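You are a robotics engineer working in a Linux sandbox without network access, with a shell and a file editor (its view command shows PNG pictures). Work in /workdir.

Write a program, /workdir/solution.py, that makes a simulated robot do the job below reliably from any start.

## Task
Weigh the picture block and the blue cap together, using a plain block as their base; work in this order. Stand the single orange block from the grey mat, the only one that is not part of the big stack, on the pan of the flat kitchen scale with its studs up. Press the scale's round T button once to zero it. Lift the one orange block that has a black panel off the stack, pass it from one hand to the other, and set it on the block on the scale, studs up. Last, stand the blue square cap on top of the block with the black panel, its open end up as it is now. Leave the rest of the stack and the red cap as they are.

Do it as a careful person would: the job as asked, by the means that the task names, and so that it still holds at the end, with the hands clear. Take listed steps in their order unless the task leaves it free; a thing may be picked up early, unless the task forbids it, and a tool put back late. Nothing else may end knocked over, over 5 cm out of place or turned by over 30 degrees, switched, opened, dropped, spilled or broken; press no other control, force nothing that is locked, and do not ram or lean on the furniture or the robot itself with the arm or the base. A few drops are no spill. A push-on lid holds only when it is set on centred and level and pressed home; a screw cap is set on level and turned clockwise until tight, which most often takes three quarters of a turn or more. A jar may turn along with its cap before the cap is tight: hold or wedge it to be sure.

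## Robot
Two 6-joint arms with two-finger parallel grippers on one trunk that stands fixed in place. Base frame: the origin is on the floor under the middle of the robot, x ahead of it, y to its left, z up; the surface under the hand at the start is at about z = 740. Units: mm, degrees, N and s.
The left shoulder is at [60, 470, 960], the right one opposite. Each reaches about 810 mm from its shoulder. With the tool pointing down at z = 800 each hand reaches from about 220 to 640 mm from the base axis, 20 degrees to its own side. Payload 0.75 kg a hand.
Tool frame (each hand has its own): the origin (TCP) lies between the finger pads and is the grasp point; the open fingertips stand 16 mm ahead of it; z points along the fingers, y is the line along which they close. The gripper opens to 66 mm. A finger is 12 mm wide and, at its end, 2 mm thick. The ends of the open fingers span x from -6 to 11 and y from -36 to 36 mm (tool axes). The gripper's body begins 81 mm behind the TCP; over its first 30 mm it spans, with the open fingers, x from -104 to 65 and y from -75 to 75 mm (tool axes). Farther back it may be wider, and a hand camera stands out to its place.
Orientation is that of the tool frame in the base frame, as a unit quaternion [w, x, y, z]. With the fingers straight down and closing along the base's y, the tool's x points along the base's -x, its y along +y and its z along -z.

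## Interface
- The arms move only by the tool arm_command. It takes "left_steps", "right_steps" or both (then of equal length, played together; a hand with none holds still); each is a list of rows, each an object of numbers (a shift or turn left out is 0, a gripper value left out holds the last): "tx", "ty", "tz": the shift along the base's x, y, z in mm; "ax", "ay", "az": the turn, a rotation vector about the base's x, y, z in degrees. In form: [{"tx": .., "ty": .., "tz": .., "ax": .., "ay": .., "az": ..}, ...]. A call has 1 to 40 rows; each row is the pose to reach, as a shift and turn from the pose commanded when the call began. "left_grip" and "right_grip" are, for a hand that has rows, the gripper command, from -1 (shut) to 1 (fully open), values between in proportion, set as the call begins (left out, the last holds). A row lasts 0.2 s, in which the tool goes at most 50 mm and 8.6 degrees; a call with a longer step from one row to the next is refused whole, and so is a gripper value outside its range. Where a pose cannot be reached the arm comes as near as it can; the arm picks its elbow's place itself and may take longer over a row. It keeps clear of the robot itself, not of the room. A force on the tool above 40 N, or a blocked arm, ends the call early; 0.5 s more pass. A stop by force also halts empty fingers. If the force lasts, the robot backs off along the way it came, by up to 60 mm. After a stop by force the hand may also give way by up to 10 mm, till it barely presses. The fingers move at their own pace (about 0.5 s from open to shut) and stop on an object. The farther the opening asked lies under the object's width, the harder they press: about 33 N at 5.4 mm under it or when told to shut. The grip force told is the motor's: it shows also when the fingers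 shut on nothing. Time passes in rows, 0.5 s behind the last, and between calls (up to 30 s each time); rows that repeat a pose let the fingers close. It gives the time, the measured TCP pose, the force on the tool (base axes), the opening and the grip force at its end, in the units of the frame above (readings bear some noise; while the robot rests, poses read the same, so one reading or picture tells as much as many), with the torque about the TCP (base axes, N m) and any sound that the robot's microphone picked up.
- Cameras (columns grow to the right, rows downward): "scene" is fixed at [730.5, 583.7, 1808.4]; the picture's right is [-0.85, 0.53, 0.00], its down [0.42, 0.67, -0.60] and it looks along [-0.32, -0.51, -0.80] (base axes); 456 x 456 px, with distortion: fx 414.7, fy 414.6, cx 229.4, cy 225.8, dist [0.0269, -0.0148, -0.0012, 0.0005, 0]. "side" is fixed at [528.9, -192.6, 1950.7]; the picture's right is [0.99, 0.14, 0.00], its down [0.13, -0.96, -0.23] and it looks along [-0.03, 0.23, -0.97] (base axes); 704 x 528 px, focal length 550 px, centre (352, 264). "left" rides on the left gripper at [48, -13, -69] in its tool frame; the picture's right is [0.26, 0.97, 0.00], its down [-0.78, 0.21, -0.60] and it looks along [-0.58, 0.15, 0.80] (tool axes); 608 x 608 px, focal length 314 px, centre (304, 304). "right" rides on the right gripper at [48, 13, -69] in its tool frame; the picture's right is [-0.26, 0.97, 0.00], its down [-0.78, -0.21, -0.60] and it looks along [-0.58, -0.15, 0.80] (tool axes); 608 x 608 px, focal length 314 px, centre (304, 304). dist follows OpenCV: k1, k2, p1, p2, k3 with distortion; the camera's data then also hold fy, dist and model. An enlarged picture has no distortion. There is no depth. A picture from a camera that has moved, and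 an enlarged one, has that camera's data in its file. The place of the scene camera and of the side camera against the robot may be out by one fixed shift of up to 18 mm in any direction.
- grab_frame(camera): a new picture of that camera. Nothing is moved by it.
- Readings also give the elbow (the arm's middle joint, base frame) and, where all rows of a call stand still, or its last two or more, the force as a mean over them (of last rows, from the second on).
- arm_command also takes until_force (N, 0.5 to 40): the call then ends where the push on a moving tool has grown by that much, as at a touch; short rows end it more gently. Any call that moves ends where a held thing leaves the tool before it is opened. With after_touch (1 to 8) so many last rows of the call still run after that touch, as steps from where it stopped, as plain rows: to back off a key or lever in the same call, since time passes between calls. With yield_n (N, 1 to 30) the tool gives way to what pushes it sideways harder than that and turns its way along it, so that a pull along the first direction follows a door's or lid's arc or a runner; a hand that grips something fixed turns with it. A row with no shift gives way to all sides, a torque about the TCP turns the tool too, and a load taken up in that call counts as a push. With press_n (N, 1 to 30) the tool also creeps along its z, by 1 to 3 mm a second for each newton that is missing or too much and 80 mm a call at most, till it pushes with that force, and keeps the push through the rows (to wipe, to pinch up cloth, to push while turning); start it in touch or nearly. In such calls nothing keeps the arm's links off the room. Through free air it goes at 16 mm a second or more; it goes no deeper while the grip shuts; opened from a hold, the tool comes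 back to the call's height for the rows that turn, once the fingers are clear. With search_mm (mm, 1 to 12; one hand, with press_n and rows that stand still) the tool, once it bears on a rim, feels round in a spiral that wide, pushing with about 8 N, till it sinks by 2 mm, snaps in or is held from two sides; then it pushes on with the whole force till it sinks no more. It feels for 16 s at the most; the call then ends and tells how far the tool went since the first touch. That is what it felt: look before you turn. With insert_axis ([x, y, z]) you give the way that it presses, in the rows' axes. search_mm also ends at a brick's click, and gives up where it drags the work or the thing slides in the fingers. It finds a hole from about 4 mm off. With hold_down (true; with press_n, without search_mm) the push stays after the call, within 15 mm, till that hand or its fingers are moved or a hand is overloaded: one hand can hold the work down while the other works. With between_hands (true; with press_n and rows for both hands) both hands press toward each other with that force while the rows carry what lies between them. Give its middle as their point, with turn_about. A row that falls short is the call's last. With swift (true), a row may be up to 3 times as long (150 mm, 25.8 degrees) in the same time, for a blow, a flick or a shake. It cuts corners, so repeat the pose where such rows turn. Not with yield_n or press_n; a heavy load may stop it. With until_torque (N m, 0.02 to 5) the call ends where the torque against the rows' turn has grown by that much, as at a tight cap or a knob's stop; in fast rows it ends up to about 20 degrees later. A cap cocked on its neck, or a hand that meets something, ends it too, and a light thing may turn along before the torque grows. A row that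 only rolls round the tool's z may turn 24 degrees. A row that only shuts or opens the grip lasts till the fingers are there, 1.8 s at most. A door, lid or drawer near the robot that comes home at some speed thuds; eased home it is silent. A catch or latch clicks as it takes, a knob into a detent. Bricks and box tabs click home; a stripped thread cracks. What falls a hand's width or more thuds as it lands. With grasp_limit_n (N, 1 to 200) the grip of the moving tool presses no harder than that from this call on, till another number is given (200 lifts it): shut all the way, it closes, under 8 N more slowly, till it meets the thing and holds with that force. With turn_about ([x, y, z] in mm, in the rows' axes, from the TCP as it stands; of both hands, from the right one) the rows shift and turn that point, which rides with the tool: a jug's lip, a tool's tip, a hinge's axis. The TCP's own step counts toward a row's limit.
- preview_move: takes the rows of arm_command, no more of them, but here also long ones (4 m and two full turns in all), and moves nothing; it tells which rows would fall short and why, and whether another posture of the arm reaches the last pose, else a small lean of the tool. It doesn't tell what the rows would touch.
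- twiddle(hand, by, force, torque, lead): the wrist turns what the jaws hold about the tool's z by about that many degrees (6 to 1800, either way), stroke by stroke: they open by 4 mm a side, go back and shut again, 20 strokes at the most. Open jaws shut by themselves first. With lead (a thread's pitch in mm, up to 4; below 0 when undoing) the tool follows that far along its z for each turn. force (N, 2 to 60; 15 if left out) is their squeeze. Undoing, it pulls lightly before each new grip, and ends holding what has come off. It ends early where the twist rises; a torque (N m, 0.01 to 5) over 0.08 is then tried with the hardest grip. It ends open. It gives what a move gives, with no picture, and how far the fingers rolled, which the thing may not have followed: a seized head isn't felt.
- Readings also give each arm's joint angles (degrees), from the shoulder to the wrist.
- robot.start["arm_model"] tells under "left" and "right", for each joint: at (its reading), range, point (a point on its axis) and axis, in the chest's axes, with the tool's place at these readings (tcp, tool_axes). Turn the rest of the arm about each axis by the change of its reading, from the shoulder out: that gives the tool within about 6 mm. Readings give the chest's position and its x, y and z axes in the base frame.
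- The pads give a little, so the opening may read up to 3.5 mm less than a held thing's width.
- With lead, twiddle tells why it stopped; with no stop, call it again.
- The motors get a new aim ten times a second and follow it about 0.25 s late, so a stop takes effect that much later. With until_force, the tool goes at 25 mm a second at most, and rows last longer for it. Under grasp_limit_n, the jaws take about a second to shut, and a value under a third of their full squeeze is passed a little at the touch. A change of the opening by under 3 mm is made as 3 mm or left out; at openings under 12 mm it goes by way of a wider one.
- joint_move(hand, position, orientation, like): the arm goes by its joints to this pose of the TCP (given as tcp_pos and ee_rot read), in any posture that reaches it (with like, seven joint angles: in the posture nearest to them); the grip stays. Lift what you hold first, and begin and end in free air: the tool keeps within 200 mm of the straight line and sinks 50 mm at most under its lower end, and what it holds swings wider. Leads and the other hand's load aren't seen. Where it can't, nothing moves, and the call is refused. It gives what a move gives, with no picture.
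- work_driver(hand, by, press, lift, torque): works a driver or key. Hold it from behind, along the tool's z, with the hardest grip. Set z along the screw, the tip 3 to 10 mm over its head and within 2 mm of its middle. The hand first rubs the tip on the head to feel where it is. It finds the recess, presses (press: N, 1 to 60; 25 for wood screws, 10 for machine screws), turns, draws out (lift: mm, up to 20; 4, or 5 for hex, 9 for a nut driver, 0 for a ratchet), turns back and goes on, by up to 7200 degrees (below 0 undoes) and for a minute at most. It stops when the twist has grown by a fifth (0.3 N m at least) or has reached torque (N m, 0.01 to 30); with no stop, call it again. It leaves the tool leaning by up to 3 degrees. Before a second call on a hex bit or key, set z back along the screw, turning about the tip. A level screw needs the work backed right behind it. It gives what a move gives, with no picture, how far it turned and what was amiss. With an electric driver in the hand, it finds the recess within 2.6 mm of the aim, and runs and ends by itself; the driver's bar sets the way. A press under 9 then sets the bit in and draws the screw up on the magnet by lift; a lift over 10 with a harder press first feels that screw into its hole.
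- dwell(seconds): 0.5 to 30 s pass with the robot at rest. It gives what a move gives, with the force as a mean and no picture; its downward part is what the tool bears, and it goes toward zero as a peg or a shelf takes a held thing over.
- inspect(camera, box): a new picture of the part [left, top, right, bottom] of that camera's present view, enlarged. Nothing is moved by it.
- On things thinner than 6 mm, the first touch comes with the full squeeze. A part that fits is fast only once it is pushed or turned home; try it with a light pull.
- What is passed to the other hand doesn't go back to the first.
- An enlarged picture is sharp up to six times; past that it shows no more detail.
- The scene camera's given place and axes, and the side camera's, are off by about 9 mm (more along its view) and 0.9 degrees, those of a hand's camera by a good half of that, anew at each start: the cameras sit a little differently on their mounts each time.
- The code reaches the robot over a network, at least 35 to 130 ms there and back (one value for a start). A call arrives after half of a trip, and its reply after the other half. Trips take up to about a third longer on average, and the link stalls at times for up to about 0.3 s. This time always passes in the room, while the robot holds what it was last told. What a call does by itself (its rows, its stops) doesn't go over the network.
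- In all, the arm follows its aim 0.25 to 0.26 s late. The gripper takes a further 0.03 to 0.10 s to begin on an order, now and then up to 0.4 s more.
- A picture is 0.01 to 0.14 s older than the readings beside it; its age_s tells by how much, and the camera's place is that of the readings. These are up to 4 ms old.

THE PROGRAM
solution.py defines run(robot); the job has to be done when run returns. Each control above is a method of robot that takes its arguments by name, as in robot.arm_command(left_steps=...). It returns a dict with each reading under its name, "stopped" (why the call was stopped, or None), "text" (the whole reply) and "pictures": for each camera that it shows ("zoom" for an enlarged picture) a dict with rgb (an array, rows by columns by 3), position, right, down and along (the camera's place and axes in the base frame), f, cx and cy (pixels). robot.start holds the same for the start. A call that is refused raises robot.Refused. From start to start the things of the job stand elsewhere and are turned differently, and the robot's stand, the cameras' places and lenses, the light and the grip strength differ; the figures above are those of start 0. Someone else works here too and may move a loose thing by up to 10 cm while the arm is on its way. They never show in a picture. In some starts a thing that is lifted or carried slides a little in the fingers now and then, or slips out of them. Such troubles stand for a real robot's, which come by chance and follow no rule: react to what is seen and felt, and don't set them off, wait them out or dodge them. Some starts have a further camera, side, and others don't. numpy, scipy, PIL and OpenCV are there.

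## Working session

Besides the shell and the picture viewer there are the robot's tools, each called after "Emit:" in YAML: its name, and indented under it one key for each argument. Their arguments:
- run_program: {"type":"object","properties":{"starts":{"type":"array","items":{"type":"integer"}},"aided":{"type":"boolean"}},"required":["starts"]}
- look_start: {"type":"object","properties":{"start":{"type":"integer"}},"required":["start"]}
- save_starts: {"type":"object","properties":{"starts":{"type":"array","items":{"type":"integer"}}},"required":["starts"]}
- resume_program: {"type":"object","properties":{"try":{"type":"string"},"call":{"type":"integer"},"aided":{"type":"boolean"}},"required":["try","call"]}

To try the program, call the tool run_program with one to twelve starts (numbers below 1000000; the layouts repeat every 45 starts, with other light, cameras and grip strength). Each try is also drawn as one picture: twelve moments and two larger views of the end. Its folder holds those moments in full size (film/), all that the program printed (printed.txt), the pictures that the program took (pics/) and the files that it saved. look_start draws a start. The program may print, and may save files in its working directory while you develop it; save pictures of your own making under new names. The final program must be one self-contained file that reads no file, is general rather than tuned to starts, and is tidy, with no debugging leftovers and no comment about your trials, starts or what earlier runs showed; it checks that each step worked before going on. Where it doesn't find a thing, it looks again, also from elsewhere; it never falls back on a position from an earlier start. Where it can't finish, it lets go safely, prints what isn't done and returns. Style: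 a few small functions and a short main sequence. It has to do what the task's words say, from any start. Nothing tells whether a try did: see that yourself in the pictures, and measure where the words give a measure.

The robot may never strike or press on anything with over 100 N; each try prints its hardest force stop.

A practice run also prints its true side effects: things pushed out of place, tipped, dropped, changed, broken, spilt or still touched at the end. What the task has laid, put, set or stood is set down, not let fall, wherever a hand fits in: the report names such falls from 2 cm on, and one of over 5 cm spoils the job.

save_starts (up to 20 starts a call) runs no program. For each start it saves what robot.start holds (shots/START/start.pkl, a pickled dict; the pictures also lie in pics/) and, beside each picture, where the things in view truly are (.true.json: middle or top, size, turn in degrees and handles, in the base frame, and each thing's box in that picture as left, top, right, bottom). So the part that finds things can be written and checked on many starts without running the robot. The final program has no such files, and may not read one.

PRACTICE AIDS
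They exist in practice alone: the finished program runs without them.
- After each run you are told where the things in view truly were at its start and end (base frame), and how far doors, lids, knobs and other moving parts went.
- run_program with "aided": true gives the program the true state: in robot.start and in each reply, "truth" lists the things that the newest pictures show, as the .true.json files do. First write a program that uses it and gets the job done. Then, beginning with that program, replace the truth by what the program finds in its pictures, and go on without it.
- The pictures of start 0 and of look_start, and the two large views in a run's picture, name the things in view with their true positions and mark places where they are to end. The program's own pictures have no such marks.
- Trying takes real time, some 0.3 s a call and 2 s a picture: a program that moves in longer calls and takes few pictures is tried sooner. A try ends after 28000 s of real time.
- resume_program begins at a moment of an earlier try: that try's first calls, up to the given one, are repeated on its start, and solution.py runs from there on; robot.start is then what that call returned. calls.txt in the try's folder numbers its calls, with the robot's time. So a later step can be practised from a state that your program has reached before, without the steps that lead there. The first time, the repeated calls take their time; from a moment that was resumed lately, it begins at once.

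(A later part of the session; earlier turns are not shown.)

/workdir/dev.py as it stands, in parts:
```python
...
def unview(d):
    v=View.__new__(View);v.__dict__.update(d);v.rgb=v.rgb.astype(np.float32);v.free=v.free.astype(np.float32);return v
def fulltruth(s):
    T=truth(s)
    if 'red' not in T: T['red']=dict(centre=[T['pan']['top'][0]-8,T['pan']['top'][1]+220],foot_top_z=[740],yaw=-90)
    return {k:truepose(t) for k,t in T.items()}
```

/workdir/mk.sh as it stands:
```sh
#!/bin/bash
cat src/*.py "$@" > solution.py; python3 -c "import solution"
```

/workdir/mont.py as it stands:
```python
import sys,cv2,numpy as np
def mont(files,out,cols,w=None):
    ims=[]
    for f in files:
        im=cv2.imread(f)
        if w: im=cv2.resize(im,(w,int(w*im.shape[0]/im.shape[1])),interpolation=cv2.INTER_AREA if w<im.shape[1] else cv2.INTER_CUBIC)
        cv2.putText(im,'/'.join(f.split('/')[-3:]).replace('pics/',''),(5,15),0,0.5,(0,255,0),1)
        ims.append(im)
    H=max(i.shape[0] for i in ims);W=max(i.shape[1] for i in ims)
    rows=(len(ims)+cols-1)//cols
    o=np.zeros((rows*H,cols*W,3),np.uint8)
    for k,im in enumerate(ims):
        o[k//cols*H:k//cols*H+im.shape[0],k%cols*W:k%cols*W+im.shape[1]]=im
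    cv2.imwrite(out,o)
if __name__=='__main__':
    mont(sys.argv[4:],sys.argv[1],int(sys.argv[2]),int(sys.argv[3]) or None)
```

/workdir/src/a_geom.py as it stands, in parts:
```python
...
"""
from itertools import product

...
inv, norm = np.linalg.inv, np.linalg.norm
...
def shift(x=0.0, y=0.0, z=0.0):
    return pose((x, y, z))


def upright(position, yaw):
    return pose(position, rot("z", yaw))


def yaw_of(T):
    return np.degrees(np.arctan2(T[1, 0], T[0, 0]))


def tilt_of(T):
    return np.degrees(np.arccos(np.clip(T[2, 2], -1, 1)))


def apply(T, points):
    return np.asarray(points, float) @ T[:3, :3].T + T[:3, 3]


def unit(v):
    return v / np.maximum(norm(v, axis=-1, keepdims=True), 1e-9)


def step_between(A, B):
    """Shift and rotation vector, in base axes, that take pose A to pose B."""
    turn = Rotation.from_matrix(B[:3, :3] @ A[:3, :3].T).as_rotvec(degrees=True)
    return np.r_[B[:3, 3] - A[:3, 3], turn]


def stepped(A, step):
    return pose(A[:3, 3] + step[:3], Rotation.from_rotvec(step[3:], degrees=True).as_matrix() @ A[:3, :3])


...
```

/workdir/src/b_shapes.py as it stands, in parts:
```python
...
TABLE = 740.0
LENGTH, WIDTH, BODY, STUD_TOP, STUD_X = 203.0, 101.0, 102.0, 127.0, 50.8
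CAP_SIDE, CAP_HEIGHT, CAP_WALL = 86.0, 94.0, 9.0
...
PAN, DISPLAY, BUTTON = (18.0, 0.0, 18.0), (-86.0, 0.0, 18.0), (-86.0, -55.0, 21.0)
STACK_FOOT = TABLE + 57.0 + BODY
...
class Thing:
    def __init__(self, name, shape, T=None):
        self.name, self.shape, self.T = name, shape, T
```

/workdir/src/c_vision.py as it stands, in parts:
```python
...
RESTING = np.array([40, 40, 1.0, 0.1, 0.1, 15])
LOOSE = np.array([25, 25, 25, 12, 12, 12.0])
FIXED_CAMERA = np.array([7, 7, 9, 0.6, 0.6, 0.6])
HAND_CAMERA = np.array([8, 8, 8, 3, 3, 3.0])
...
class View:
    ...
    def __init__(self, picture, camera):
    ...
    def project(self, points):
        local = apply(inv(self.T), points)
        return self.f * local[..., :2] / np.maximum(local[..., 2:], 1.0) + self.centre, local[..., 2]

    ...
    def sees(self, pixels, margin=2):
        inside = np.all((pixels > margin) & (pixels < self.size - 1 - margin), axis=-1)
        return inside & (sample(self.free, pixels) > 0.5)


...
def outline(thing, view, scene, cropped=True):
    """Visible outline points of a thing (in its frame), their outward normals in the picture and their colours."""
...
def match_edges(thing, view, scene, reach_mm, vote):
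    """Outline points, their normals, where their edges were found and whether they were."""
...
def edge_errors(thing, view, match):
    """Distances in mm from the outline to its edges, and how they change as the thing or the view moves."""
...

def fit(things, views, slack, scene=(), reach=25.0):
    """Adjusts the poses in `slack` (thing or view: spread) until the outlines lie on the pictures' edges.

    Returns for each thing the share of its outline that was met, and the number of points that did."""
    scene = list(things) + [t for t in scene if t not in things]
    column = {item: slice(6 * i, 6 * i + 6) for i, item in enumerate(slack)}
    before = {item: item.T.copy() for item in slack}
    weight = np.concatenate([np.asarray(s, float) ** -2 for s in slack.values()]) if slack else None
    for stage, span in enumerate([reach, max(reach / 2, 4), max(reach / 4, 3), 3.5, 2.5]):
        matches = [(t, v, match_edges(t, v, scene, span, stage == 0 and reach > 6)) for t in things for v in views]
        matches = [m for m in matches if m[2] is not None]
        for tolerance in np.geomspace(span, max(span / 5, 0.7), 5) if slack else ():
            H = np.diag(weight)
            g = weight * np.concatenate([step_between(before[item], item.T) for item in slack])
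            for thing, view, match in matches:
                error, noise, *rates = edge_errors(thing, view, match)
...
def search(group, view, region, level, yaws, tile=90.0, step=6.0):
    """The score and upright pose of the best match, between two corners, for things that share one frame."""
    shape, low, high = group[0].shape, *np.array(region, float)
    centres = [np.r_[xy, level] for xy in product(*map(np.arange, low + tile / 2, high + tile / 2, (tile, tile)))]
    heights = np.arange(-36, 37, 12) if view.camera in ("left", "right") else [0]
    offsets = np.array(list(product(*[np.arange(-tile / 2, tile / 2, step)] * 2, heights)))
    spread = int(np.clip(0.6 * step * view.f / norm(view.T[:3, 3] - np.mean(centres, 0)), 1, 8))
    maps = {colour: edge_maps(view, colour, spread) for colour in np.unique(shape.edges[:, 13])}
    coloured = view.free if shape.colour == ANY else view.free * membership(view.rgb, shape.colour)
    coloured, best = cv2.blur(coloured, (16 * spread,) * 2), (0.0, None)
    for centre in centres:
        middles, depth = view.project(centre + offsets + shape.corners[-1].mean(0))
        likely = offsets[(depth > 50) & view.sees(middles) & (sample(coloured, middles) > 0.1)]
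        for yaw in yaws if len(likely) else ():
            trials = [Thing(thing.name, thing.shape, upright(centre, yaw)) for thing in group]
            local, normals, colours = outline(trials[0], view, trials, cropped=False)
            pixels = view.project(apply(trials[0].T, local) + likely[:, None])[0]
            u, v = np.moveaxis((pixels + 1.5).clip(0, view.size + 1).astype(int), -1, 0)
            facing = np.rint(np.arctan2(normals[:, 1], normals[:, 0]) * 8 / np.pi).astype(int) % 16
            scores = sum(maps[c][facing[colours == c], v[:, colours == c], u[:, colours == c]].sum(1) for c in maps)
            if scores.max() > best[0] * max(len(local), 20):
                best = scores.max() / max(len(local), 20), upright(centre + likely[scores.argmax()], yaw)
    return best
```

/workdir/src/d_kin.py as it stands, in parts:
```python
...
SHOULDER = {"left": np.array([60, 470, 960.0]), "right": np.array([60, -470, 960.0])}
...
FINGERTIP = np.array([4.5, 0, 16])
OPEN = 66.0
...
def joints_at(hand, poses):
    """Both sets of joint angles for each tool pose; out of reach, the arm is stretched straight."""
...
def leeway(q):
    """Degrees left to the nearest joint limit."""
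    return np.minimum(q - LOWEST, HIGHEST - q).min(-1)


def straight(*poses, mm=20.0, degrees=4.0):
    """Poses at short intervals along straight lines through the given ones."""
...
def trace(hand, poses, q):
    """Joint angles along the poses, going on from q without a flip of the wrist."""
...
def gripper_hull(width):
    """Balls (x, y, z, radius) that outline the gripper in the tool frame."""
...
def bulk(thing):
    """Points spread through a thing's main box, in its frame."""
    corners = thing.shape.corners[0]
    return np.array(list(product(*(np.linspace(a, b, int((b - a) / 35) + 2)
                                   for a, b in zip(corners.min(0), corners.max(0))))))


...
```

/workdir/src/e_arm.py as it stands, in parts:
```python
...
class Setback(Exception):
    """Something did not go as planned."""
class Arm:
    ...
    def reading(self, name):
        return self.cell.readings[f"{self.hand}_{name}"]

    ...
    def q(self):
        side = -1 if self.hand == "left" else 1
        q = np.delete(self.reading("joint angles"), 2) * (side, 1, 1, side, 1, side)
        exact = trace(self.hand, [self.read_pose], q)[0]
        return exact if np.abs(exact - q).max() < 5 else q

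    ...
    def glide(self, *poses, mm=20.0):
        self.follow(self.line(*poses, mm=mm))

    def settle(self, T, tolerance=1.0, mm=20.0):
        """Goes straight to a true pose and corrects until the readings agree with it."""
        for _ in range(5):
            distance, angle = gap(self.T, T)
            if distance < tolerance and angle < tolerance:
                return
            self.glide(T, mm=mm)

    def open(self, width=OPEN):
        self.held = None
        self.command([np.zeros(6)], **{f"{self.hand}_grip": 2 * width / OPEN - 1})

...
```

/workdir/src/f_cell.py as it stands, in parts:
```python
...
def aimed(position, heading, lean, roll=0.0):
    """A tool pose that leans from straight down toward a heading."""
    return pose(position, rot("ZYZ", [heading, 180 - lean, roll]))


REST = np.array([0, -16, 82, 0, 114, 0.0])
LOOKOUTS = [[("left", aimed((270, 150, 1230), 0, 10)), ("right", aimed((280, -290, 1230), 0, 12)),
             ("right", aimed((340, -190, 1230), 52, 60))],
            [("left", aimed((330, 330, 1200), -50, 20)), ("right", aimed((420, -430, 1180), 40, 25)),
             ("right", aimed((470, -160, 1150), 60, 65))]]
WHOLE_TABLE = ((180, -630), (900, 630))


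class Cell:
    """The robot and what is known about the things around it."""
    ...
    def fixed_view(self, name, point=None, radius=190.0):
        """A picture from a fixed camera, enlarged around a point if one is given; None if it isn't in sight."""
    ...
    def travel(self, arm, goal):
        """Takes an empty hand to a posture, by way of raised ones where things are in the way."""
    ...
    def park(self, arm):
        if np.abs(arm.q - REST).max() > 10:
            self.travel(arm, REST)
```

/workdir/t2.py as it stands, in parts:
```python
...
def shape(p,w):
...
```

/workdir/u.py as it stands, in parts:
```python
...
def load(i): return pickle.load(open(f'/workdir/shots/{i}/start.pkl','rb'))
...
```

```bash
cd /workdir; python3 - <<'E'
p='src/c_vision.py';s=open(p).read()
s=s.replace('''            local, normals, colours = outline(trials[0], view, trials, cropped=False)
''','''            outlines = [outline(trial, view, trials, cropped=trial is not trials[0]) for trial in trials]
            local, normals, colours = map(np.concatenate, zip(*outlines))
''')
s=s.replace('''def fit(things, views, slack, scene=(), reach=25.0):''','''def fit(things, views, slack, scene=(), reach=25.0, anchors=()):''')
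s=s.replace('''    before = {item: item.T.copy() for item in slack}
''','''    before = {item: item.T for item in slack} | dict(anchors)
''')
open(p,'w').write(s)
p='src/b_shapes.py';s=open(p).read()
s=s.replace('''    def __init__(self, name, shape, T=None):
        self.name, self.shape, self.T = name, shape, T
''','''    def __init__(self, name, shape, T=None):
        self.name, self.shape, self.T = name, shape, T

    @property
    def middle(self):
        return apply(self.T, self.shape.corners[0].mean(0))
''')
open(p,'w').write(s)
p='src/f_cell.py';s=open(p).read()
s=s.replace('''LOOKOUTS = [[("left", aimed((270, 150, 1230), 0, 10)), ("right", aimed((280, -290, 1230), 0, 12)),
             ("right", aimed((340, -190, 1230), 52, 60))],
            [("left", aimed((330, 330, 1200), -50, 20)), ("right", aimed((420, -430, 1180), 40, 25)),
             ("right", aimed((470, -160, 1150), 60, 65))]]
WHOLE_TABLE = ((180, -630), (900, 630))
''','''LOOKOUTS = [("left", aimed((270, 150, 1230), 0, 10)), ("right", aimed((280, -290, 1230), 0, 12)),
            ("right", aimed((340, -190, 1230), 52, 55)), ("left", aimed((330, 330, 1200), -50, 12)),
            ("right", aimed((420, -430, 1180), 40, 15)), ("right", aimed((250, -150, 1200), -10, 0))]
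WHOLE_TABLE = ((180, -630), (900, 630))
''')
s+='''def register(view, things):
    """Turns a view so that the known things lie where it shows them."""
    seen, known = [view.T[:3, 2] * 0.01], [view.T[:3, 2] * 0.01]
    for thing in things:
        score, T = search([thing], view, around(thing, 90), thing.T[2, 3], [yaw_of(thing.T)])
        if score > 0.55:
            seen.append(unit(thing.middle + T[:3, 3] - thing.T[:3, 3] - view.T[:3, 3]))
            known.append(unit(thing.middle - view.T[:3, 3]))
    turn = np.cross(seen, known).sum(0) / max(len(seen) - 1, 1)
    view.T = stepped(view.T, np.r_[0, 0, 0, np.degrees(turn)])


def around(thing, distance):
    return thing.T[:2, 3] - distance, thing.T[:2, 3] + distance


def find_missing(cell, view):
    """Searches a view for the things whose places aren't known yet."""
    nearly_square = np.arange(-20, 21, 4)
    for group, region, level, yaws in (([cell.picture, cell.stack], ((540, 60), (900, 600)), STACK_FOOT, nearly_square),
                                       ([cell.scale], ((180, -360), (630, 450)), TABLE, nearly_square),
                                       ([cell.base], WHOLE_TABLE, TABLE, np.arange(0, 180, 6)),
                                       ([cell.cap], WHOLE_TABLE, TABLE, np.arange(0, 90, 9)),
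                                       ([cell.red_cap], WHOLE_TABLE, TABLE, np.arange(0, 90, 9))):
        if group[0].T is None:
            score, T = search(group, view, region, level, yaws)
            for thing in group if score > 0.62 else ():
                thing.T = upright((*T[:2, 3], level), yaw_of(T))


def fit_map(cell, views, given):
    """Fits all things and views to one another and keeps the corrections of the fixed cameras."""
    things = cell.things(cell.stand, cell.stack)
    slack = {thing: RESTING * (5, 5, 1, 1, 1, 1) for thing in things}
    slack |= {view: HAND_CAMERA if view.camera in SHOULDER else FIXED_CAMERA for view in views}
    for reach in (35, 12):
        shares = fit(things, views, slack, cell.things(), reach, zip(views, given))
        cell.stack.T = cell.picture.T
    for view, T in zip(views, given):
        if view.camera in cell.corrections:
            cell.corrections[view.camera] = view.T @ inv(T) @ cell.corrections[view.camera]
    return shares


'''
s=s.replace('''    seen, known = [view.T[:3, 2] * 0.01], [view.T[:3, 2] * 0.01]
''','''    turns = []
''').replace('''            seen.append(unit(thing.middle + T[:3, 3] - thing.T[:3, 3] - view.T[:3, 3]))
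            known.append(unit(thing.middle - view.T[:3, 3]))
    turn = np.cross(seen, known).sum(0) / max(len(seen) - 1, 1)
    view.T = stepped(view.T, np.r_[0, 0, 0, np.degrees(turn)])
''','''            sight = thing.middle - view.T[:3, 3]
            turns.append(np.cross(unit(sight + T[:3, 3] - thing.T[:3, 3]), unit(sight)))
    if turns:
        view.T = stepped(view.T, np.r_[0, 0, 0, np.degrees(np.median(turns, 0))])
''')
open(p,'w').write(s)
E
cat > t12.py <<'E'
from dev import *
import time
class R: pass
for s in map(int,sys.argv[1:]):
  for names in (('side','scene'),('scene',)):
    T=fulltruth(s);vs=[unview(d) for d in pickle.load(open(f'runs/009_start{s}/views.pkl','rb'))]
    r=R();r.start=load(s);cell=Cell(r);t0=time.time()
    views=[v for n in names for v in vs if v.camera==n]+vs[:2];given=[v.T for v in views]
    for v in views:
        register(v,cell.things(cell.stand,cell.stack));find_missing(cell,v)
    if len(cell.things())<7:
        v=vs[2];views.append(v);given.append(v.T);register(v,cell.things(cell.stand,cell.stack));find_missing(cell,v)
    sh=fit_map(cell,views,given)
    o='%2d %d %d'%(s,len(names),len(views))
    for k,t in (('block',cell.base),('star',cell.picture),('blue',cell.cap),('red',cell.red_cap),('pan',cell.scale)):
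        if t.T is None: o+=' | none';continue
        d=step_between(T[k],t.T);o+=' | %3d %3d %2d %2d'%(*d[:3],(yaw_of(t.T)-yaw_of(T[k])+45)%90-45)
    print(o,np.round([x[0]*100 for x in sh]).astype(int),'%.0fs'%(time.time()-t0),flush=True)
E
(python3 t12.py 0 1 4 12 > v/o1.txt &) ; python3 t12.py 13 19 21 25 28 > v/o2.txt; cat v/o1.txt v/o2.txt
```

```text
 0 2 4 |   7   2  0  0 |   6   2  0  0 |   7   3  0  0 |   7   3  0  0 |   8   2  1  0 [99 90 90 93 90] 13s
 0 1 3 |   4   7  0  0 |   5   6  0  0 |   4   8  0  0 |   4   7  0  0 |   5   7  1  0 [98 97 87 91 86] 7s
 1 2 4 |   4   5  0  0 |  -1   6  0  1 |   1   3 -1  0 |  -1   2  0  0 |   0   2  0  0 [99 83 86 80 89] 10s
 1 1 3 |   2   5  0  0 |  -1   5  0  0 |   0   3  0  0 |  -1   3  0  0 |   0   2  0  0 [99 83 82 81 86] 9s
 4 2 4 |   7  -4  0  0 |   6  -5  0  0 |   7  -4  0  0 |   7  -4  0  0 |   8  -3  0  0 [100  98  95 100  96] 9s
 4 1 3 |   3  -2  0  0 |   5  -6  0  0 |   3  -1  0  0 |   5  -3  0  0 |   5  -1  0  0 [100  99  94  99  99] 5s
12 2 4 |  -6 -11  0  0 |  -3 -12  0  0 |  -6  -6  0  0 |  -1  -6 -1 -1 |  -2  -6  0  0 [99 81 85 77 86] 9s
12 1 3 |  -9  -9  0  0 |  -3 -10  0  0 |  -8  -3  0  0 |  -1  -3 -1 -1 |  -3  -3  0 -1 [99 78 91 75 86] 8s
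13 2 4 |   3 -11  0  0 |   7 -12  0  0 |   5  -7  0 -1 |   9  -8  0  0 |   8  -8  0  0 [100  88  88  79  93] 10s
13 1 3 |   0  -4  0  0 |   5  -9  0  0 |   3  -1  0 -1 |   9  -2  0 -1 |   7  -1  0  0 [99 95 84 82 95] 7s
19 2 4 |   7  -9  0  0 |   7  -7  0  0 |   4  -8  0  0 |   8  -6  0  0 |   7  -7  1  0 [100  93  95 100  84] 9s
19 1 3 |   5  -8  0  0 |   6  -6  0  0 |   2  -6  0  0 |   6  -5  0  0 |   5  -5  0  0 [ 99  93  94 100  80] 10s
21 2 4 |   5   5  0  0 |   4   6  0  0 |   5   6  0  0 |   5   6 -1  0 |   6   6  0  0 [100  98  99  99  89] 6s
21 1 3 |   5   5  0  0 |   3   5  0  0 |   4   5  0  0 |   3   6 -1  0 |   5   5  0  0 [99 98 99 99 89] 21s
25 2 4 |   4   3  0  0 |   5   5  0  0 |   3   4  0  0 |   4   5  0 -1 |   4   4  1  0 [99 92 85 77 82] 8s
25 1 3 |  12   4  0  0 |   8   8  0  1 |   8   2  0  0 |   5   5  0 -1 |   7   4  1  0 [73 89 84 85 70] 12s
28 2 4 |   2 -13  0  0 |   1 -10  0  0 |   0 -12  0  0 |   3 -11  0  0 |   2 -12  0  0 [ 99  80 100  88  93] 8s
28 1 3 |   2 -11  0  0 |  -3  -8  0  0 |   1 -11  0  0 |   1 -12  0  0 |   2 -11  0  0 [98 77 99 77 89] 9s
```

```bash
cd /workdir; cat >> src/f_cell.py <<'E'
def survey(cell):
    """Finds all things with the fixed cameras and from the hands' lookouts, as many as it takes."""
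    views, given = [], []

    def take_in(view):
        views.append(view)
        given.append(view.T)
        register(view, cell.things(cell.stand, cell.stack))
        find_missing(cell, view)

    cell.park(cell.left)
    cell.park(cell.right)
    for name in sorted(cell.corrections, reverse=True):
        take_in(cell.fixed_view(name))
    for number, (hand, T) in enumerate(LOOKOUTS):
        if number < 2 or len(cell.things()) < 7:
            arm = getattr(cell, hand)
            cell.travel(arm, trace(hand, [T], REST)[0])
            take_in(arm.view())
            cell.park(arm)
    missing = [thing.name for thing in (cell.base, cell.picture, cell.cap, cell.scale) if thing.T is None]
    if missing:
        raise Setback("not found: " + ", ".join(missing))
    fit_map(cell, views, given)


def sight(cell, arm, things, reach=25.0):
    """Measures the hand's true pose against things that its camera sees."""
    view = arm.view()
    given = view.T
    share, count = fit(things, [view], {view: HAND_CAMERA}, cell.things(), reach)[0]
    note("sight", view, things, cell, share, count, step_between(given, view.T))
    if share < 0.5 or count < 25:
        raise Setback(f"the {things[0].name} is not where it was")
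    arm.error = inv(arm.read_pose) @ view.T @ inv(arm.mount)


def watch(cell, thing, supports, witness=None, reach=25.0, spread=LOOSE):
    """Measures a thing against its supports with the fixed cameras and a free hand's camera."""
    point = (thing.middle + supports[0].middle) / 2
    views = [view for view in (cell.fixed_view(name, point) for name in cell.corrections) if view]
    slack = {view: FIXED_CAMERA / 3 for view in views}
    if witness:
        views.append(witness.view())
        slack[views[-1]] = HAND_CAMERA
    before = thing.T
    fit(supports, views, slack, cell.things(), reach)
    shares = fit([thing] + supports, views, slack | {thing: spread}, cell.things(), reach)
    note("watch", views, [thing] + supports, cell, shares, step_between(before, thing.T), tilt_of(thing.T))
    return shares[0][0]


E
cat > src/g_plan.py <<'E'
# ---------------------------------------------------------------- planning

Plan = namedtuple("Plan", "cost arm grasp start goal", defaults=(np.inf, None, None, None, None))


def tip_at(point, heading, lean, roll):
    return aimed(point, heading, lean, roll) @ shift(*-FINGERTIP)


def block_grasps(ends=(-1, 1)):
    """Tool poses on a block's stud, each with a cost.

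    Fingers that close along the block hold it rigidly. Fingers that close across it lie almost flat,
    so that the block's end bears against them when its weight turns it."""
    grasps = []
    for end, roll in product(ends, (0, 180)):
        grasps.append((tip_at((end * (STUD_X - 8), 0, BODY + 10), 90 + 90 * end, 70, roll), 1.5 if roll else 3.0))
        for heading, lean in product((-90, 90), (0, 15, 30, 45, 60)):
            grasps.append((tip_at((end * STUD_X, 0, BODY + 9), heading, lean, roll), (lean / 60) ** 2 * (1 + (not roll))))
    return grasps


def cap_grasps():
    """Tool poses that pinch the middle of one of the cap's walls, each with a cost."""
    tip = ((CAP_SIDE - CAP_WALL) / 2, 0, CAP_HEIGHT - 22)
    return [(upright((0, 0, 0), wall) @ tip_at(tip, heading, lean, roll), (lean / 50) ** 2 * (1 + 0.3 * (not roll)))
            for wall, heading, lean, roll in product(range(0, 360, 90), (-90, 90), (0, 15, 30, 45, 55), (0, 180))]


def approach(tool):
    """Where the hand looks from afar, where it looks again, and the tool pose itself."""
    return [shift(z=up) @ tool @ shift(z=-back) for up, back in ((30, 105), (22, 28), (0, 0))]


def strain(q):
    """The cost of postures: near the end of the reach, near joint limits and with a straight wrist."""
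    limits, bend = leeway(q) - 3, q[..., 2] - 24
    cost = (30 / bend.clip(1)) ** 2 + (6 / limits.clip(0.1)) ** 2 + 150 / (q[..., 4] ** 2 + 50)
    return np.where((limits > 1) & (bend > 7), cost, np.inf)


def least_strain(arm, tools):
    return strain(joints_at(arm.hand, tools)).min(1)


def path_cost(cell, arm, path, hull, things, other=None):
    cost = strain(path).max() if np.abs(np.diff(path, axis=0)).max() < 25 else np.inf
    room = cell.room(arm, path, hull, things, other) if cost < np.inf else 0
    return cost + (14 / room) ** 2 if room > 5 else np.inf


def cheapest(bounds, evaluate, tries=250):
    """The best plan that `evaluate` gives for an index; `bounds` holds the least that each can cost."""
    best = Plan()
    for flat in np.argsort(bounds, axis=None)[:tries]:
        if bounds.flat[flat] >= best.cost - 0.3:
            break
        best = min(best, evaluate(*np.unravel_index(flat, bounds.shape)), key=lambda plan: plan.cost)
    return best


def ways_in(cell, arm, tool, things, other=None, width=OPEN):
    """Cost and joint path of the approach to a tool pose, for each posture that makes it."""
    poses = straight(*approach(tool), mm=30)
    paths = [trace(arm.hand, poses, q) for q in joints_at(arm.hand, poses[0])[0]]
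    ways = [(path_cost(cell, arm, path, gripper_hull(width), things, other), path) for path in paths]
    return [way for way in ways if way[0] < np.inf]


def way_across(cell, arm, thing, grasp, q, start, end, things, other=None):
    """Cost, joint path and the thing's poses of a level carry from one free pose to another, as low as is safe."""
    load = apply(inv(grasp), bulk(thing))
    hull = np.vstack([gripper_hull(OPEN), np.c_[load, np.zeros(len(load))]])
    ways = []
    for extra in (0, 45, 90, 140):
        level = max(start[2, 3], end[2, 3]) + extra
        route = [start, shift(z=level - start[2, 3]) @ start, shift(z=level - end[2, 3]) @ end, end]
        path = trace(arm.hand, straight(*(T @ grasp for T in route), mm=30, degrees=6), q)
        ways.append((path_cost(cell, arm, path, hull, things, other) + extra / 150, path, route))
    return min(ways, key=lambda way: way[0])


def way_down(cell, arm, grasp, q, goal, things):
    """The cost of setting a thing down from above its goal and of backing off."""
    tool = goal @ grasp
    path = trace(arm.hand, straight(shift(z=HOVER) @ tool, *approach(tool)[::-1], mm=30), q)
    return path_cost(cell, arm, path, gripper_hull(OPEN), things)


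def plan_move(cell, arms, thing, grasps, goals, start=None):
    """The best hand, grasp and goal for moving a thing; grasps and goals come with their own costs."""
    start, things = thing.T if start is None else start, cell.things(thing)
    tools = np.array([[T @ grasp for grasp, _ in grasps] for T in [start] + [goal for goal, _ in goals]])
    strains = np.array([least_strain(arm, tools).reshape(tools.shape[:2]) for arm in arms])
    own = np.add.outer([cost for _, cost in goals], [cost for _, cost in grasps])
    picks = cache(lambda a, g: ways_in(cell, arms[a], tools[0, g], things))

    def evaluate(a, k, g):
        arm, grasp, goal, best = arms[a], grasps[g][0], goals[k][0], Plan()
        for cost, path in picks(a, g):
            across, carry, _ = way_across(cell, arm, thing, grasp, path[-1], *(shift(z=HOVER) @ T for T in (start, goal)),
                                          things)
            cost += own[k, g] + across / 2 + way_down(cell, arm, grasp, carry[-1], goal, things)
            best = Plan(cost, arm, grasp, path[0], goal) if cost < best.cost else best
        return best

    return cheapest(own + strains[:, :1] + 1.5 * strains[:, 1:], evaluate)


def plan_press(cell, things):
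    """The best hand and tool pose for the T button."""
    arms = cell.left, cell.right
    leans = list(product(range(-90, 91, 30), (0, 15, 30, 40), range(0, 360, 90)))
    tools = [cell.scale.T @ tip_at(BUTTON, *angles) for angles in leans]
    own = np.array([(lean / 35) ** 2 for _, lean, _ in leans])

    def evaluate(a, k):
        ways = ways_in(cell, arms[a], tools[k], things, width=0.0)
        cost, path = min(ways, key=lambda way: way[0], default=(np.inf, [None]))
        return Plan(cost + own[k], arms[a], inv(cell.scale.T) @ tools[k], path[0])

    return cheapest(own + [least_strain(arm, tools) for arm in arms], evaluate)


E
cat > src/h_steps.py <<'E'
# ---------------------------------------------------------------- the steps of the job

def reach(cell, plan, things):
    """Brings the open hand to just before its grasp on the first of the things, looking twice on the way."""
    arm = plan.arm
    arm.error = np.eye(4)
    cell.travel(arm, plan.start)
    sight(cell, arm, things, 30)
    arm.settle(approach(things[0].T @ plan.grasp)[1], 2)
    sight(cell, arm, things, 12)
    arm.settle(approach(things[0].T @ plan.grasp)[1], 1)


def take(cell, plan, things, width):
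    arm, thing = plan.arm, things[0]
    reach(cell, plan, things)
    arm.settle(thing.T @ plan.grasp, 1.5, mm=10)
    hold = inv(arm.T) @ thing.T
    note("before grip", step_between(thing.T @ plan.grasp, arm.T))
    arm.open(0.0)
    note("gripped", arm.width, arm.reading("grasp_force"), step_between(thing.T @ plan.grasp, arm.T))
    if abs(arm.width - width) > 6:
        raise Setback(f"the fingers missed the {thing.name}")
    arm.held, arm.hold = thing, hold


def carry(cell, arm, end, things):
    thing = arm.held
    cost, _, route = way_across(cell, arm, thing, arm.hold_pose, arm.q, thing.T, end, things)
    arm.glide(*(T @ inv(arm.hold) for T in route[1:]))


E
python3 - <<'E'
p='/workdir/src/a_geom.py';s=open(p).read()
s=s.replace("from itertools import product","from collections import namedtuple\nfrom functools import cache\nfrom itertools import product")
open(p,'w').write(s)
p='/workdir/src/g_plan.py';s=open(p).read()
s=s.replace('Plan = namedtuple','HOVER = 50.0\nPlan = namedtuple')
open(p,'w').write(s)
p='/workdir/src/h_steps.py';s=open(p).read()
s=s.replace("arm.hold_pose","inv(arm.hold)")
open(p,'w').write(s)
E
cat > x_dev.py <<'E'
import pickle,os
np.set_printoptions(precision=1,suppress=True,linewidth=200,legacy='1.25')
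_n=[0];_log=open('log.txt','w');CELL=[None]
def overlay(view,things,scene=()):
    im=np.ascontiguousarray((view.rgb[:,:,::-1]).clip(0,255).astype(np.uint8))
    scene=list(things)+[t for t in scene if t not in things]
    for t in things:
        m=match_edges(t,view,scene,3,False)
        if m is None: continue
        e,n=edge_errors(t,view,m)[:2]
        for p,ok in zip(view.project(apply(t.T,m[0]))[0],m[3]&(abs(e)<.8+n)):
            cv2.circle(im,tuple(np.rint(p*16).astype(int)),24,(0,255,0) if ok else (255,0,255),-1,cv2.LINE_AA,4)
    return im
def fmt(a):
    if isinstance(a,(float,np.floating)): return '%.2f'%a
    if isinstance(a,(list,tuple)): return '('+' '.join(fmt(x) for x in a)+')'
    if isinstance(a,Thing): return a.name
    return str(a)
def note(tag,*a):
    if a and isinstance(a[0],(View,list)) and len(a)>2 and isinstance(a[2],Cell):
        views=a[0] if isinstance(a[0],list) else [a[0]]
        for v in views:
            _n[0]+=1;im=overlay(v,a[1],a[2].things());cv2.putText(im,'%d %s %s'%(_n[0],tag,v.camera),(5,20),0,.7,(255,255,0),2)
            cv2.imwrite('ov%03d.jpg'%_n[0],im)
        tag+=' #%d %s'%(_n[0],a[1][0].name);a=a[3:]
    print('%5.1f'%CELL[0].readings['time'] if CELL[0] else '',tag,*map(fmt,a),file=_log,flush=True)
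def true_things(robot):
    return robot.grab_frame(camera='side').get('truth',[])
def near_truth(robot,thing):
    ts=[t for t in true_things(robot) if 'centre' in t and t['name'] in('block','star block','cap marker')]
    c=thing.middle;t=min(ts,key=lambda t:norm(np.array(t['centre'])-c))
    note('truth',thing.name,t['centre'],t['yaw'],'tilt',t.get('tilt'),'| est',apply(thing.T,(0,0,63.5 if 'block' in thing.name else 47)),yaw_of(thing.T),tilt_of(thing.T))
E
cat > x4.py <<'E'
def run(robot):
    cell=Cell(robot);CELL[0]=cell;survey(cell)
    arm,b=cell.right,cell.base
    for kind,gs in (('side',[g for g in block_grasps() if g[1] not in (1.5,3.0) or abs(g[0][0,1])>.5]),
                    ('along70r180',[(tip_at((e*(STUD_X-8),0,BODY+10),90+90*e,70,180),0) for e in (-1,1)]),
                    ('along70r0',[(tip_at((e*(STUD_X-8),0,BODY+10),90+90*e,70,0),0) for e in (-1,1)]),
                    ('along45',[(tip_at((e*(STUD_X-12),0,BODY+9),90+90*e,45,r),r==0) for e in (-1,1) for r in (0,180)])):
        plan=plan_move(cell,[arm],b,gs,[(b.T,0)])
        note('PLAN',kind,plan.cost,plan.start)
        if plan.arm is None: continue
        try:
            home=b.T
            take(cell,plan,[b],53)
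            arm.glide(shift(z=50)@arm.T,mm=10);near_truth(robot,b)
            arm.glide(shift(y=60)@arm.T,arm.T,shift(x=-60)@arm.T,arm.T)
            note('F',arm.reading('wrist_force'),arm.width);near_truth(robot,b)
            watch(cell,b,[cell.cap]);near_truth(robot,b)
            arm.hold=inv(arm.T)@b.T
            arm.settle(shift(z=20)@home@inv(arm.hold));arm.glide(shift(z=-5)@home@inv(arm.hold),mm=6)
            note('down',step_between(home,b.T),arm.reading('wrist_force'))
            arm.open();T=arm.T;arm.glide(*approach(T)[1::-1]);b.T=home;watch(cell,b,[cell.cap],spread=RESTING);near_truth(robot,b)
        except Setback as e:
            note('SETBACK',e);arm.open();arm.glide(shift(z=80)@arm.T)
        cell.park(arm)
E
./mk.sh x_dev.py x4.py; cat > ov.sh <<'E'
#!/bin/bash
# ov.sh dir cols width numbers...
d=$1;c=$2;w=$3;shift 3
python3 - "$d" $c $w "$@" <<'P'
import sys,glob,cv2,numpy as np
d,c,w=sys.argv[1],int(sys.argv[2]),int(sys.argv[3])
fs=[f'{d}/ov{int(n):03d}.jpg' for n in sys.argv[4:]] or sorted(glob.glob(d+'/ov*.jpg'))
ims=[cv2.imread(f) for f in fs];ims=[cv2.resize(i,(w,int(w*i.shape[0]/i.shape[1])),interpolation=cv2.INTER_AREA) for i in ims]
o=np.zeros(((len(ims)+c-1)//c*w,c*w,3),np.uint8)
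for k,i in enumerate(ims): o[k//c*w:k//c*w+i.shape[0],k%c*w:k%c*w+w]=i
cv2.imwrite('/workdir/v/a.png',o)
P
E
chmod +x ov.sh
```

```text
(no output)
```

Emit:
run_program:
  starts: [24,3]
  aided: true

```text
start 24: the program ran to its end; ended at 168 s after 88 calls; force stops 0; side effects: block moved was dropped, not set down; block was let fall 5 cm into its place; picture: runs/010_start24/film.png
truly, at the start (base frame, mm): block middle [641.0, -268.0, 803.0], turned 84.0 degrees; scale pan top [398.0, 88.0, 758.0], turned -90.0 degrees; scale tare button middle [294.0, 33.0, 759.0], slid to -0.0 (shut 0.0, open 2.0); star block middle [744.0, 233.0, 962.0], turned -93.0 degrees; cap marker middle [282.0, -115.0, 787.0], turned -92.0 degrees; cap marker middle [390.0, 308.0, 787.0], turned -90.0 degrees
truly, at the end (base frame, mm): block middle [641.0, -264.0, 803.0], turned 85.0 degrees; scale pan top [398.0, 88.0, 758.0], turned -90.0 degrees; scale tare button middle [294.0, 33.0, 759.0], slid to -0.0 (shut 0.0, open 2.0); star block middle [744.0, 233.0, 962.0], turned -93.0 degrees; cap marker middle [282.0, -115.0, 787.0], turned -92.0 degrees
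truly, parts that move: scale tare button slides from 0 (shut) to 2 (open) mm: -0 at the start, -0 to -0 on the way, -0 at the end

start 3: the program ran to its end; ended at 112 s after 71 calls; force stops 0; side effects: none; picture: runs/010_start3/film.png
truly, at the start (base frame, mm): block middle [567.0, -220.0, 803.0], turned -62.0 degrees; scale pan top [348.0, -55.0, 758.0], turned -90.0 degrees; scale tare button middle [244.0, -110.0, 759.0], slid to -0.0 (shut 0.0, open 2.0); star block middle [694.0, 233.0, 962.0], turned -93.0 degrees; cap marker middle [256.0, -275.0, 787.0], turned -75.0 degrees; block middle [702.0, 439.0, 962.0], turned -93.0 degrees
truly, at the end (base frame, mm): block middle [569.0, -223.0, 803.0], turned -62.0 degrees; scale pan top [348.0, -55.0, 758.0], turned -90.0 degrees; scale tare button middle [244.0, -110.0, 759.0], slid to -0.0 (shut 0.0, open 2.0); star block middle [694.0, 233.0, 962.0], turned -93.0 degrees; cap marker middle [256.0, -275.0, 787.0], turned -75.0 degrees
truly, parts that move: scale tare button slides from 0 (shut) to 2 (open) mm: -0 at the start, -0 to -0 on the way, -0 at the end
```

```bash
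cd /workdir; cat runs/010_start24/log.txt runs/010_start3/log.txt | cut -c1-170
```

```text
 30.2 PLAN side 2.10 [-2.4 34.  69.6 46.2 77.9 82.8]
 37.5 sight #1 plain block 1.00 121 [ 3.3 -6.5  2.8  1.8  0.3 -2.6]
 40.1 sight #2 plain block 1.00 100 [ 0.1  0.3 -1.  -0.1  0.  -0.3]
 46.9 before grip [ 0.4  1.   0.9 -0.2 -0.2  0. ]
 48.5 gripped 51.50 32.90 [ 0.7  1.1  1.1  0.1 -0.1 -0. ]
 50.3 truth plain block (639.00 -268.00 843.00) 84.00 tilt 1 | est [ 640.6 -267.9  842.3] 173.89 1.18
 54.2 F (-20.60 -1.20 -0.90) 51.50
 54.2 truth plain block (640.00 -270.00 851.00) 84.00 tilt 1 | est [ 641.5 -270.3  850.6] 173.84 0.61
 54.2 watch #4 plain block ((0.93 182) (1.00 183)) [ 0.7  1.1 -0.8  0.3 -0.1  0.1] 0.55
 54.2 truth plain block (641.00 -270.00 851.00) 84.00 tilt 1 | est [ 642.1 -269.5  849.9] 173.90 0.55
 57.5 down [-0.   0.5  0.2  0.1 -0.3 -0.1] (-2.10 -2.20 8.00)
 61.0 watch #6 plain block ((1.00 205) (1.00 183)) [-0.6 -1.1 -0.4 -0.  -0.  -0.8] 0.02
 61.0 truth plain block (641.00 -269.00 803.00) 83.00 tilt 0 | est [ 642.2 -268.7  803.4] 173.20 0.02
 67.8 PLAN along70r180 0.91 [  45.4   19.3  122.7 -108.1   51.4  -38.5]
 76.0 sight #7 plain block 1.00 163 [-1.3 -4.4 -4.2  1.8  0.7 -2. ]
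 77.8 sight #8 plain block 0.99 143 [-0.4 -0.9 -0.3  0.2 -0.4 -0.2]
 83.7 before grip [-0.4 -0.1  0.7 -0.1 -0.3 -0.3]
 85.2 gripped 51.50 33.10 [-0.   0.6  0.8 -0.4 -0.5 -0.4]
 87.5 SETBACK the right arm was stopped: stopped in row 6 (right hand): the held thing left the tool; the commanded pose is now the measured one
 98.0 PLAN along70r0 0.93 [ 44.9  11.9 120.3  79.6 -48.1 -51.3]
111.0 sight #9 plain block 0.13 17 [ 0.2 -1.   1.3 -0.3 -3.5  2.2]
111.0 SETBACK the plain block is not where it was
125.9 PLAN along45 1.18 [  36.5    9.8   99.1  -43.4   44.3 -112.6]
134.2 sight #10 plain block 1.00 165 [-1.6  0.1 36.4  1.8 -1.2 -1.6]
137.0 sight #11 plain block 1.00 97 [ 7.7 -3.7  4.1  0.4  1.4 -0.3]
142.1 before grip [-0.3 -0.6  0.9  0.  -0.2 -0.1]
143.6 gripped 51.80 33.50 [ 0.9 -0.3  0.9  0.1 -0.4  0. ]
145.4 truth plain block (634.00 -271.00 844.00) 83.00 tilt 1 | est [ 641.5 -268.5  884.4] 173.50 1.82
149.4 F (-13.30 -8.50 -0.80) 51.80
149.4 truth plain block (632.00 -270.00 850.00) 84.00 tilt 1 | est [ 639.5 -268.5  891.9] 173.70 0.99
149.4 watch #13 plain block ((0.86 182) (1.00 198)) [ -6.   -1.1 -43.    0.6  -0.2  -0.4] 0.64
149.4 truth plain block (632.00 -270.00 850.00) 84.00 tilt 1 | est [ 633.3 -270.3  849. ] 173.28 0.64
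155.6 down [ 2.5  2.5  3.3  0.6 -0.7 -0. ] (1.30 0.80 4.00)
158.9 watch #15 plain block ((0.44 76) (0.76 135)) [13.  21.5 -0.5  0.  -0.   0.9] 0.43
158.9 truth plain block (641.00 -264.00 803.00) 85.00 tilt 0 | est [ 654.8 -244.9  844.8] 174.52 0.43
 28.7 PLAN side 2.74 [ 35.9  33.6  54.1 -14.9  94.2 -83.1]
 36.2 sight #1 plain block 1.00 116 [-3.4  0.6 -3.9  2.   0.3  4.5]
 37.8 sight #2 plain block 1.00 91 [ 1.3 -0.9  0.4 -0.   0.9 -0.7]
 41.8 before grip [ 0.2  1.  -0.6  0.2  0.1  0.1]
 43.2 gripped 50.90 32.90 [ 0.4  1.6 -0.2  0.4  0.3  0.1]
 45.0 truth plain block (566.00 -220.00 843.00) -61.00 tilt 1 | est [ 562.1 -220.5  842.9] 28.28 1.33
 48.5 F (-20.60 -12.00 -3.60) 50.90
 48.5 truth plain block (566.00 -221.00 851.00) -61.00 tilt 1 | est [ 562.3 -221.7  850.9] 28.23 0.53
 48.5 watch #4 plain block ((0.67 152) (0.90 222)) [ 0.5 -0.5 -1.6 -0.1 -0.1  0.4] 0.50
 48.5 truth plain block (566.00 -221.00 851.00) -61.00 tilt 1 | est [ 562.8 -222.1  849.3] 28.62 0.50
 54.4 down [ 2.2 -0.2  0.2  0.1 -0.6 -0.2] (4.00 1.60 3.70)
 57.3 watch #6 plain block ((0.79 178) (0.83 205)) [ 1.5 -1.   0.1  0.  -0.  -0.3] 0.01
 57.3 truth plain block (569.00 -221.00 803.00) -62.00 tilt 0 | est [ 565.2 -221.7  802.8] 27.82 0.01
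 63.6 PLAN along70r180 inf None
 63.6 PLAN along70r0 0.82 [ 23.6   2.7 148.   -6.  -40.9   3.1]
 75.4 sight #7 plain block 0.98 127 [ -3.3 -10.    4.2  -2.4  -2.9  -0.9]
 79.4 sight #8 plain block 0.80 99 [-3.1 -0.3  0.4  0.3  0.  -1. ]
 86.5 before grip [ 0.3 -0.1 -1.4 -0.2  0.3  0.1]
 88.0 gripped 52.20 32.70 [ 0.5  0.3 -1.4 -0.1  0.5  0. ]
 89.7 truth plain block (567.00 -221.00 847.00) -62.00 tilt 1 | est [ 564.2 -223.1  845.7] 27.60 0.89
 93.5 F (-13.20 -3.90 2.70) 52.20
 93.5 truth plain block (567.00 -219.00 851.00) -62.00 tilt 1 | est [ 564.  -221.8  850.6] 27.84 0.40
 93.5 watch #10 plain block ((0.88 203) (1.00 248)) [-0.1  2.3  0.7  0.2 -0.2  0.5] 0.43
 93.5 truth plain block (567.00 -219.00 851.00) -62.00 tilt 1 | est [ 563.7 -219.8  851.3] 28.36 0.43
 97.2 down [ 1.2  0.8  1.   0.3 -0.6  0.2] (-13.50 -6.50 11.40)
100.3 watch #12 plain block ((1.00 226) (1.00 248)) [ 0.7 -2.   0.1 -0.  -0.  -0.2] 0.02
100.3 truth plain block (569.00 -223.00 803.00) -62.00 tilt 0 | est [ 565.9 -223.7  802.9] 27.65 0.02
112.1 PLAN along45 inf None
```

```bash
cd /workdir; sed -n 38,56p runs/010_start24/calls.txt | cut -c1-250; ./ov.sh runs/010_start24 4 400 1 2 7 8 9 10 11 12
```

```text
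38 76.1 s grab_frame
39 77.8 s arm_command
40 77.9 s grab_frame
41 78.8 s arm_command
42 79.6 s arm_command
43 80.5 s arm_command
44 81.3 s arm_command
45 82.9 s arm_command
46 83.7 s arm_command
47 85.2 s arm_command
48 87.5 s arm_command
49 88.7 s arm_command
50 90.3 s arm_command
51 98.0 s arm_command
52 107.0 s arm_command
53 111.0 s arm_command
54 111.1 s grab_frame
55 112.0 s arm_command
56 113.6 s arm_command
```

View /workdir/v/a.png

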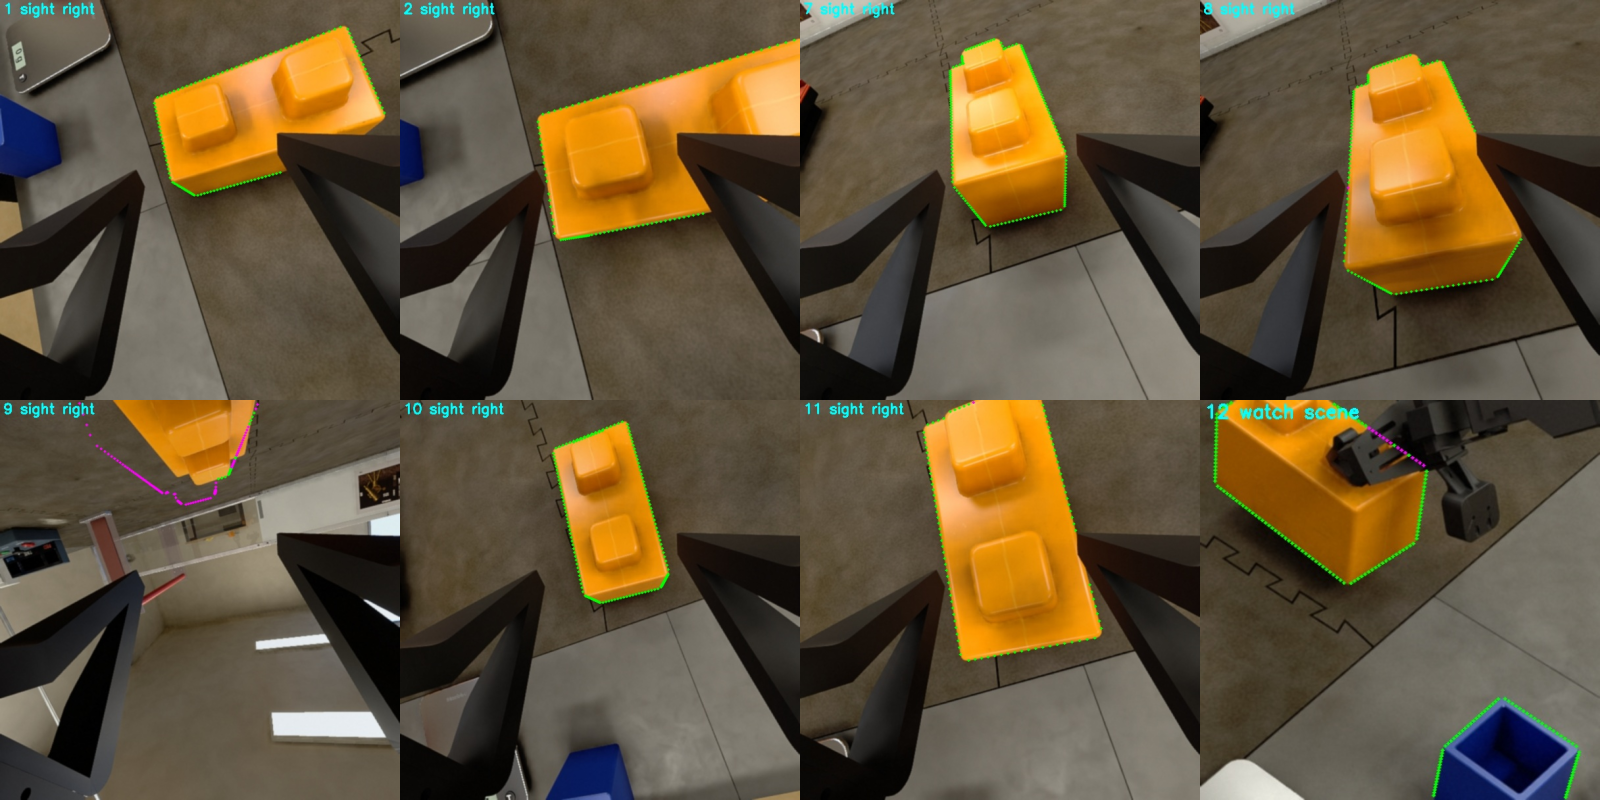

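```bash
cd /workdir; cat > x5.py <<'E'
def run(robot):
    cell=Cell(robot) if 0 else None
    for i in range(7):
        o=robot.arm_command(right_steps=[dict(tz=20 if i==0 else 10)])
        z=robot.grab_frame(camera='right')
        t=[t for t in z['truth'] if t['name']=='block'][0]
        print(o['right_tcp_pos'],o['right_gripper_width'],o['right_grasp_force'],o['stopped'],t['centre'],t['tilt'],[k for k in o if 'sound' in k])
        if o['stopped']: print(o['text'][:900]);break
E
cp x5.py solution.py
```

```text
(no output)
```

Emit:
resume_program:
  try: "010_start24"
  call: 47
  aided: true

```text
start 24: the program ran to its end; ended at 89 s after 8 calls; force stops 0; side effects: none; picture: runs/011_start24/film.png
truly, at the start (base frame, mm): block middle [641.0, -268.0, 803.0], turned 84.0 degrees; scale pan top [398.0, 88.0, 758.0], turned -90.0 degrees; scale tare button middle [294.0, 33.0, 759.0], slid to -0.0 (shut 0.0, open 2.0); star block middle [744.0, 233.0, 962.0], turned -93.0 degrees; cap marker middle [282.0, -115.0, 787.0], turned -92.0 degrees; cap marker middle [390.0, 308.0, 787.0], turned -90.0 degrees
truly, at the end (base frame, mm): block middle [630.0, -279.0, 803.0], turned 87.0 degrees; scale pan top [398.0, 88.0, 758.0], turned -90.0 degrees; scale tare button middle [294.0, 33.0, 759.0], slid to -0.0 (shut 0.0, open 2.0); star block middle [744.0, 233.0, 962.0], turned -93.0 degrees; cap marker middle [282.0, -115.0, 787.0], turned -92.0 degrees; scale middle [380.0, 88.0, 749.0], turned -90.0 degrees
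truly, parts that move: scale tare button slides from 0 (shut) to 2 (open) mm: -0 at the start, -0 to -0 on the way, -0 at the end
[583.6, -256.4, 859.2] 51.5 32.9 None [639.0, -270.0, 804.0] 0 []
[583.3, -256.7, 864.2] 51.5 32.3 None [638.0, -270.0, 809.0] 1 []
[584.3, -255.7, 879.7] 42.6 0.1 None [634.0, -269.0, 805.0] 1 []
[583.6, -253.1, 885.3] 0.0 25.5 stopped in row 1 (right hand): the held thing left the tool; the commanded pose is now the measured one [630.0, -279.0, 803.0] 0 []
time: 89.1
left_tcp_pos: [305.4, 472.4, 1194.7]
left_ee_rot: [0.007, -0.001, 1.0, -0.013]
left_wrist_force: [0.9, -1.0, 2.1]
left_moment: [0.03, 0.04, 0.01]
left_gripper_width: 65.9
left_grasp_force: 0.1
left_joint angles: [-1.8, -16.4, 0.0, 80.8, 1.7, 114.9, -1.1]
left_elbow: [32.0, 469.1, 1265.0]
right_tcp_pos: [583.6, -253.1, 885.3]
right_ee_rot: [0.046, 0.819, -0.018, 0.571]
right_wrist_force: [-0.6, -0.4, 2.0]
right_moment: [0.14, 0.42, 0.15]
right_gripper_width: 0.0
right_grasp_force: 25.5
right_joint angles: [35.0, 33.1, 0.0, 105.6, -116.5, 43.5, -42.3]
right_elbow: [235.0, -346.9, 1178.8]
right joints allow a turn about the tool's z of: [210.0, -130.0]
chest position: [0.1, 0.0, 960.1]
chest axes: [[1.0, 0.0, 0.0], [0.0, 1.0, 0.0], [0.0, 0.0, 1.0]]
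stopped in row 1 (right hand): the held thing left the tool; the commanded pose is now the measured one
```

```bash
cd /workdir; ls runs/011_start24/pics | grep png; python3 mont.py v/a.png 4 400 $(ls runs/011_start24/pics/*right.png | tail -4)
```

```text
062_right.png
065_right.png
067_right.png
069_right.png
```

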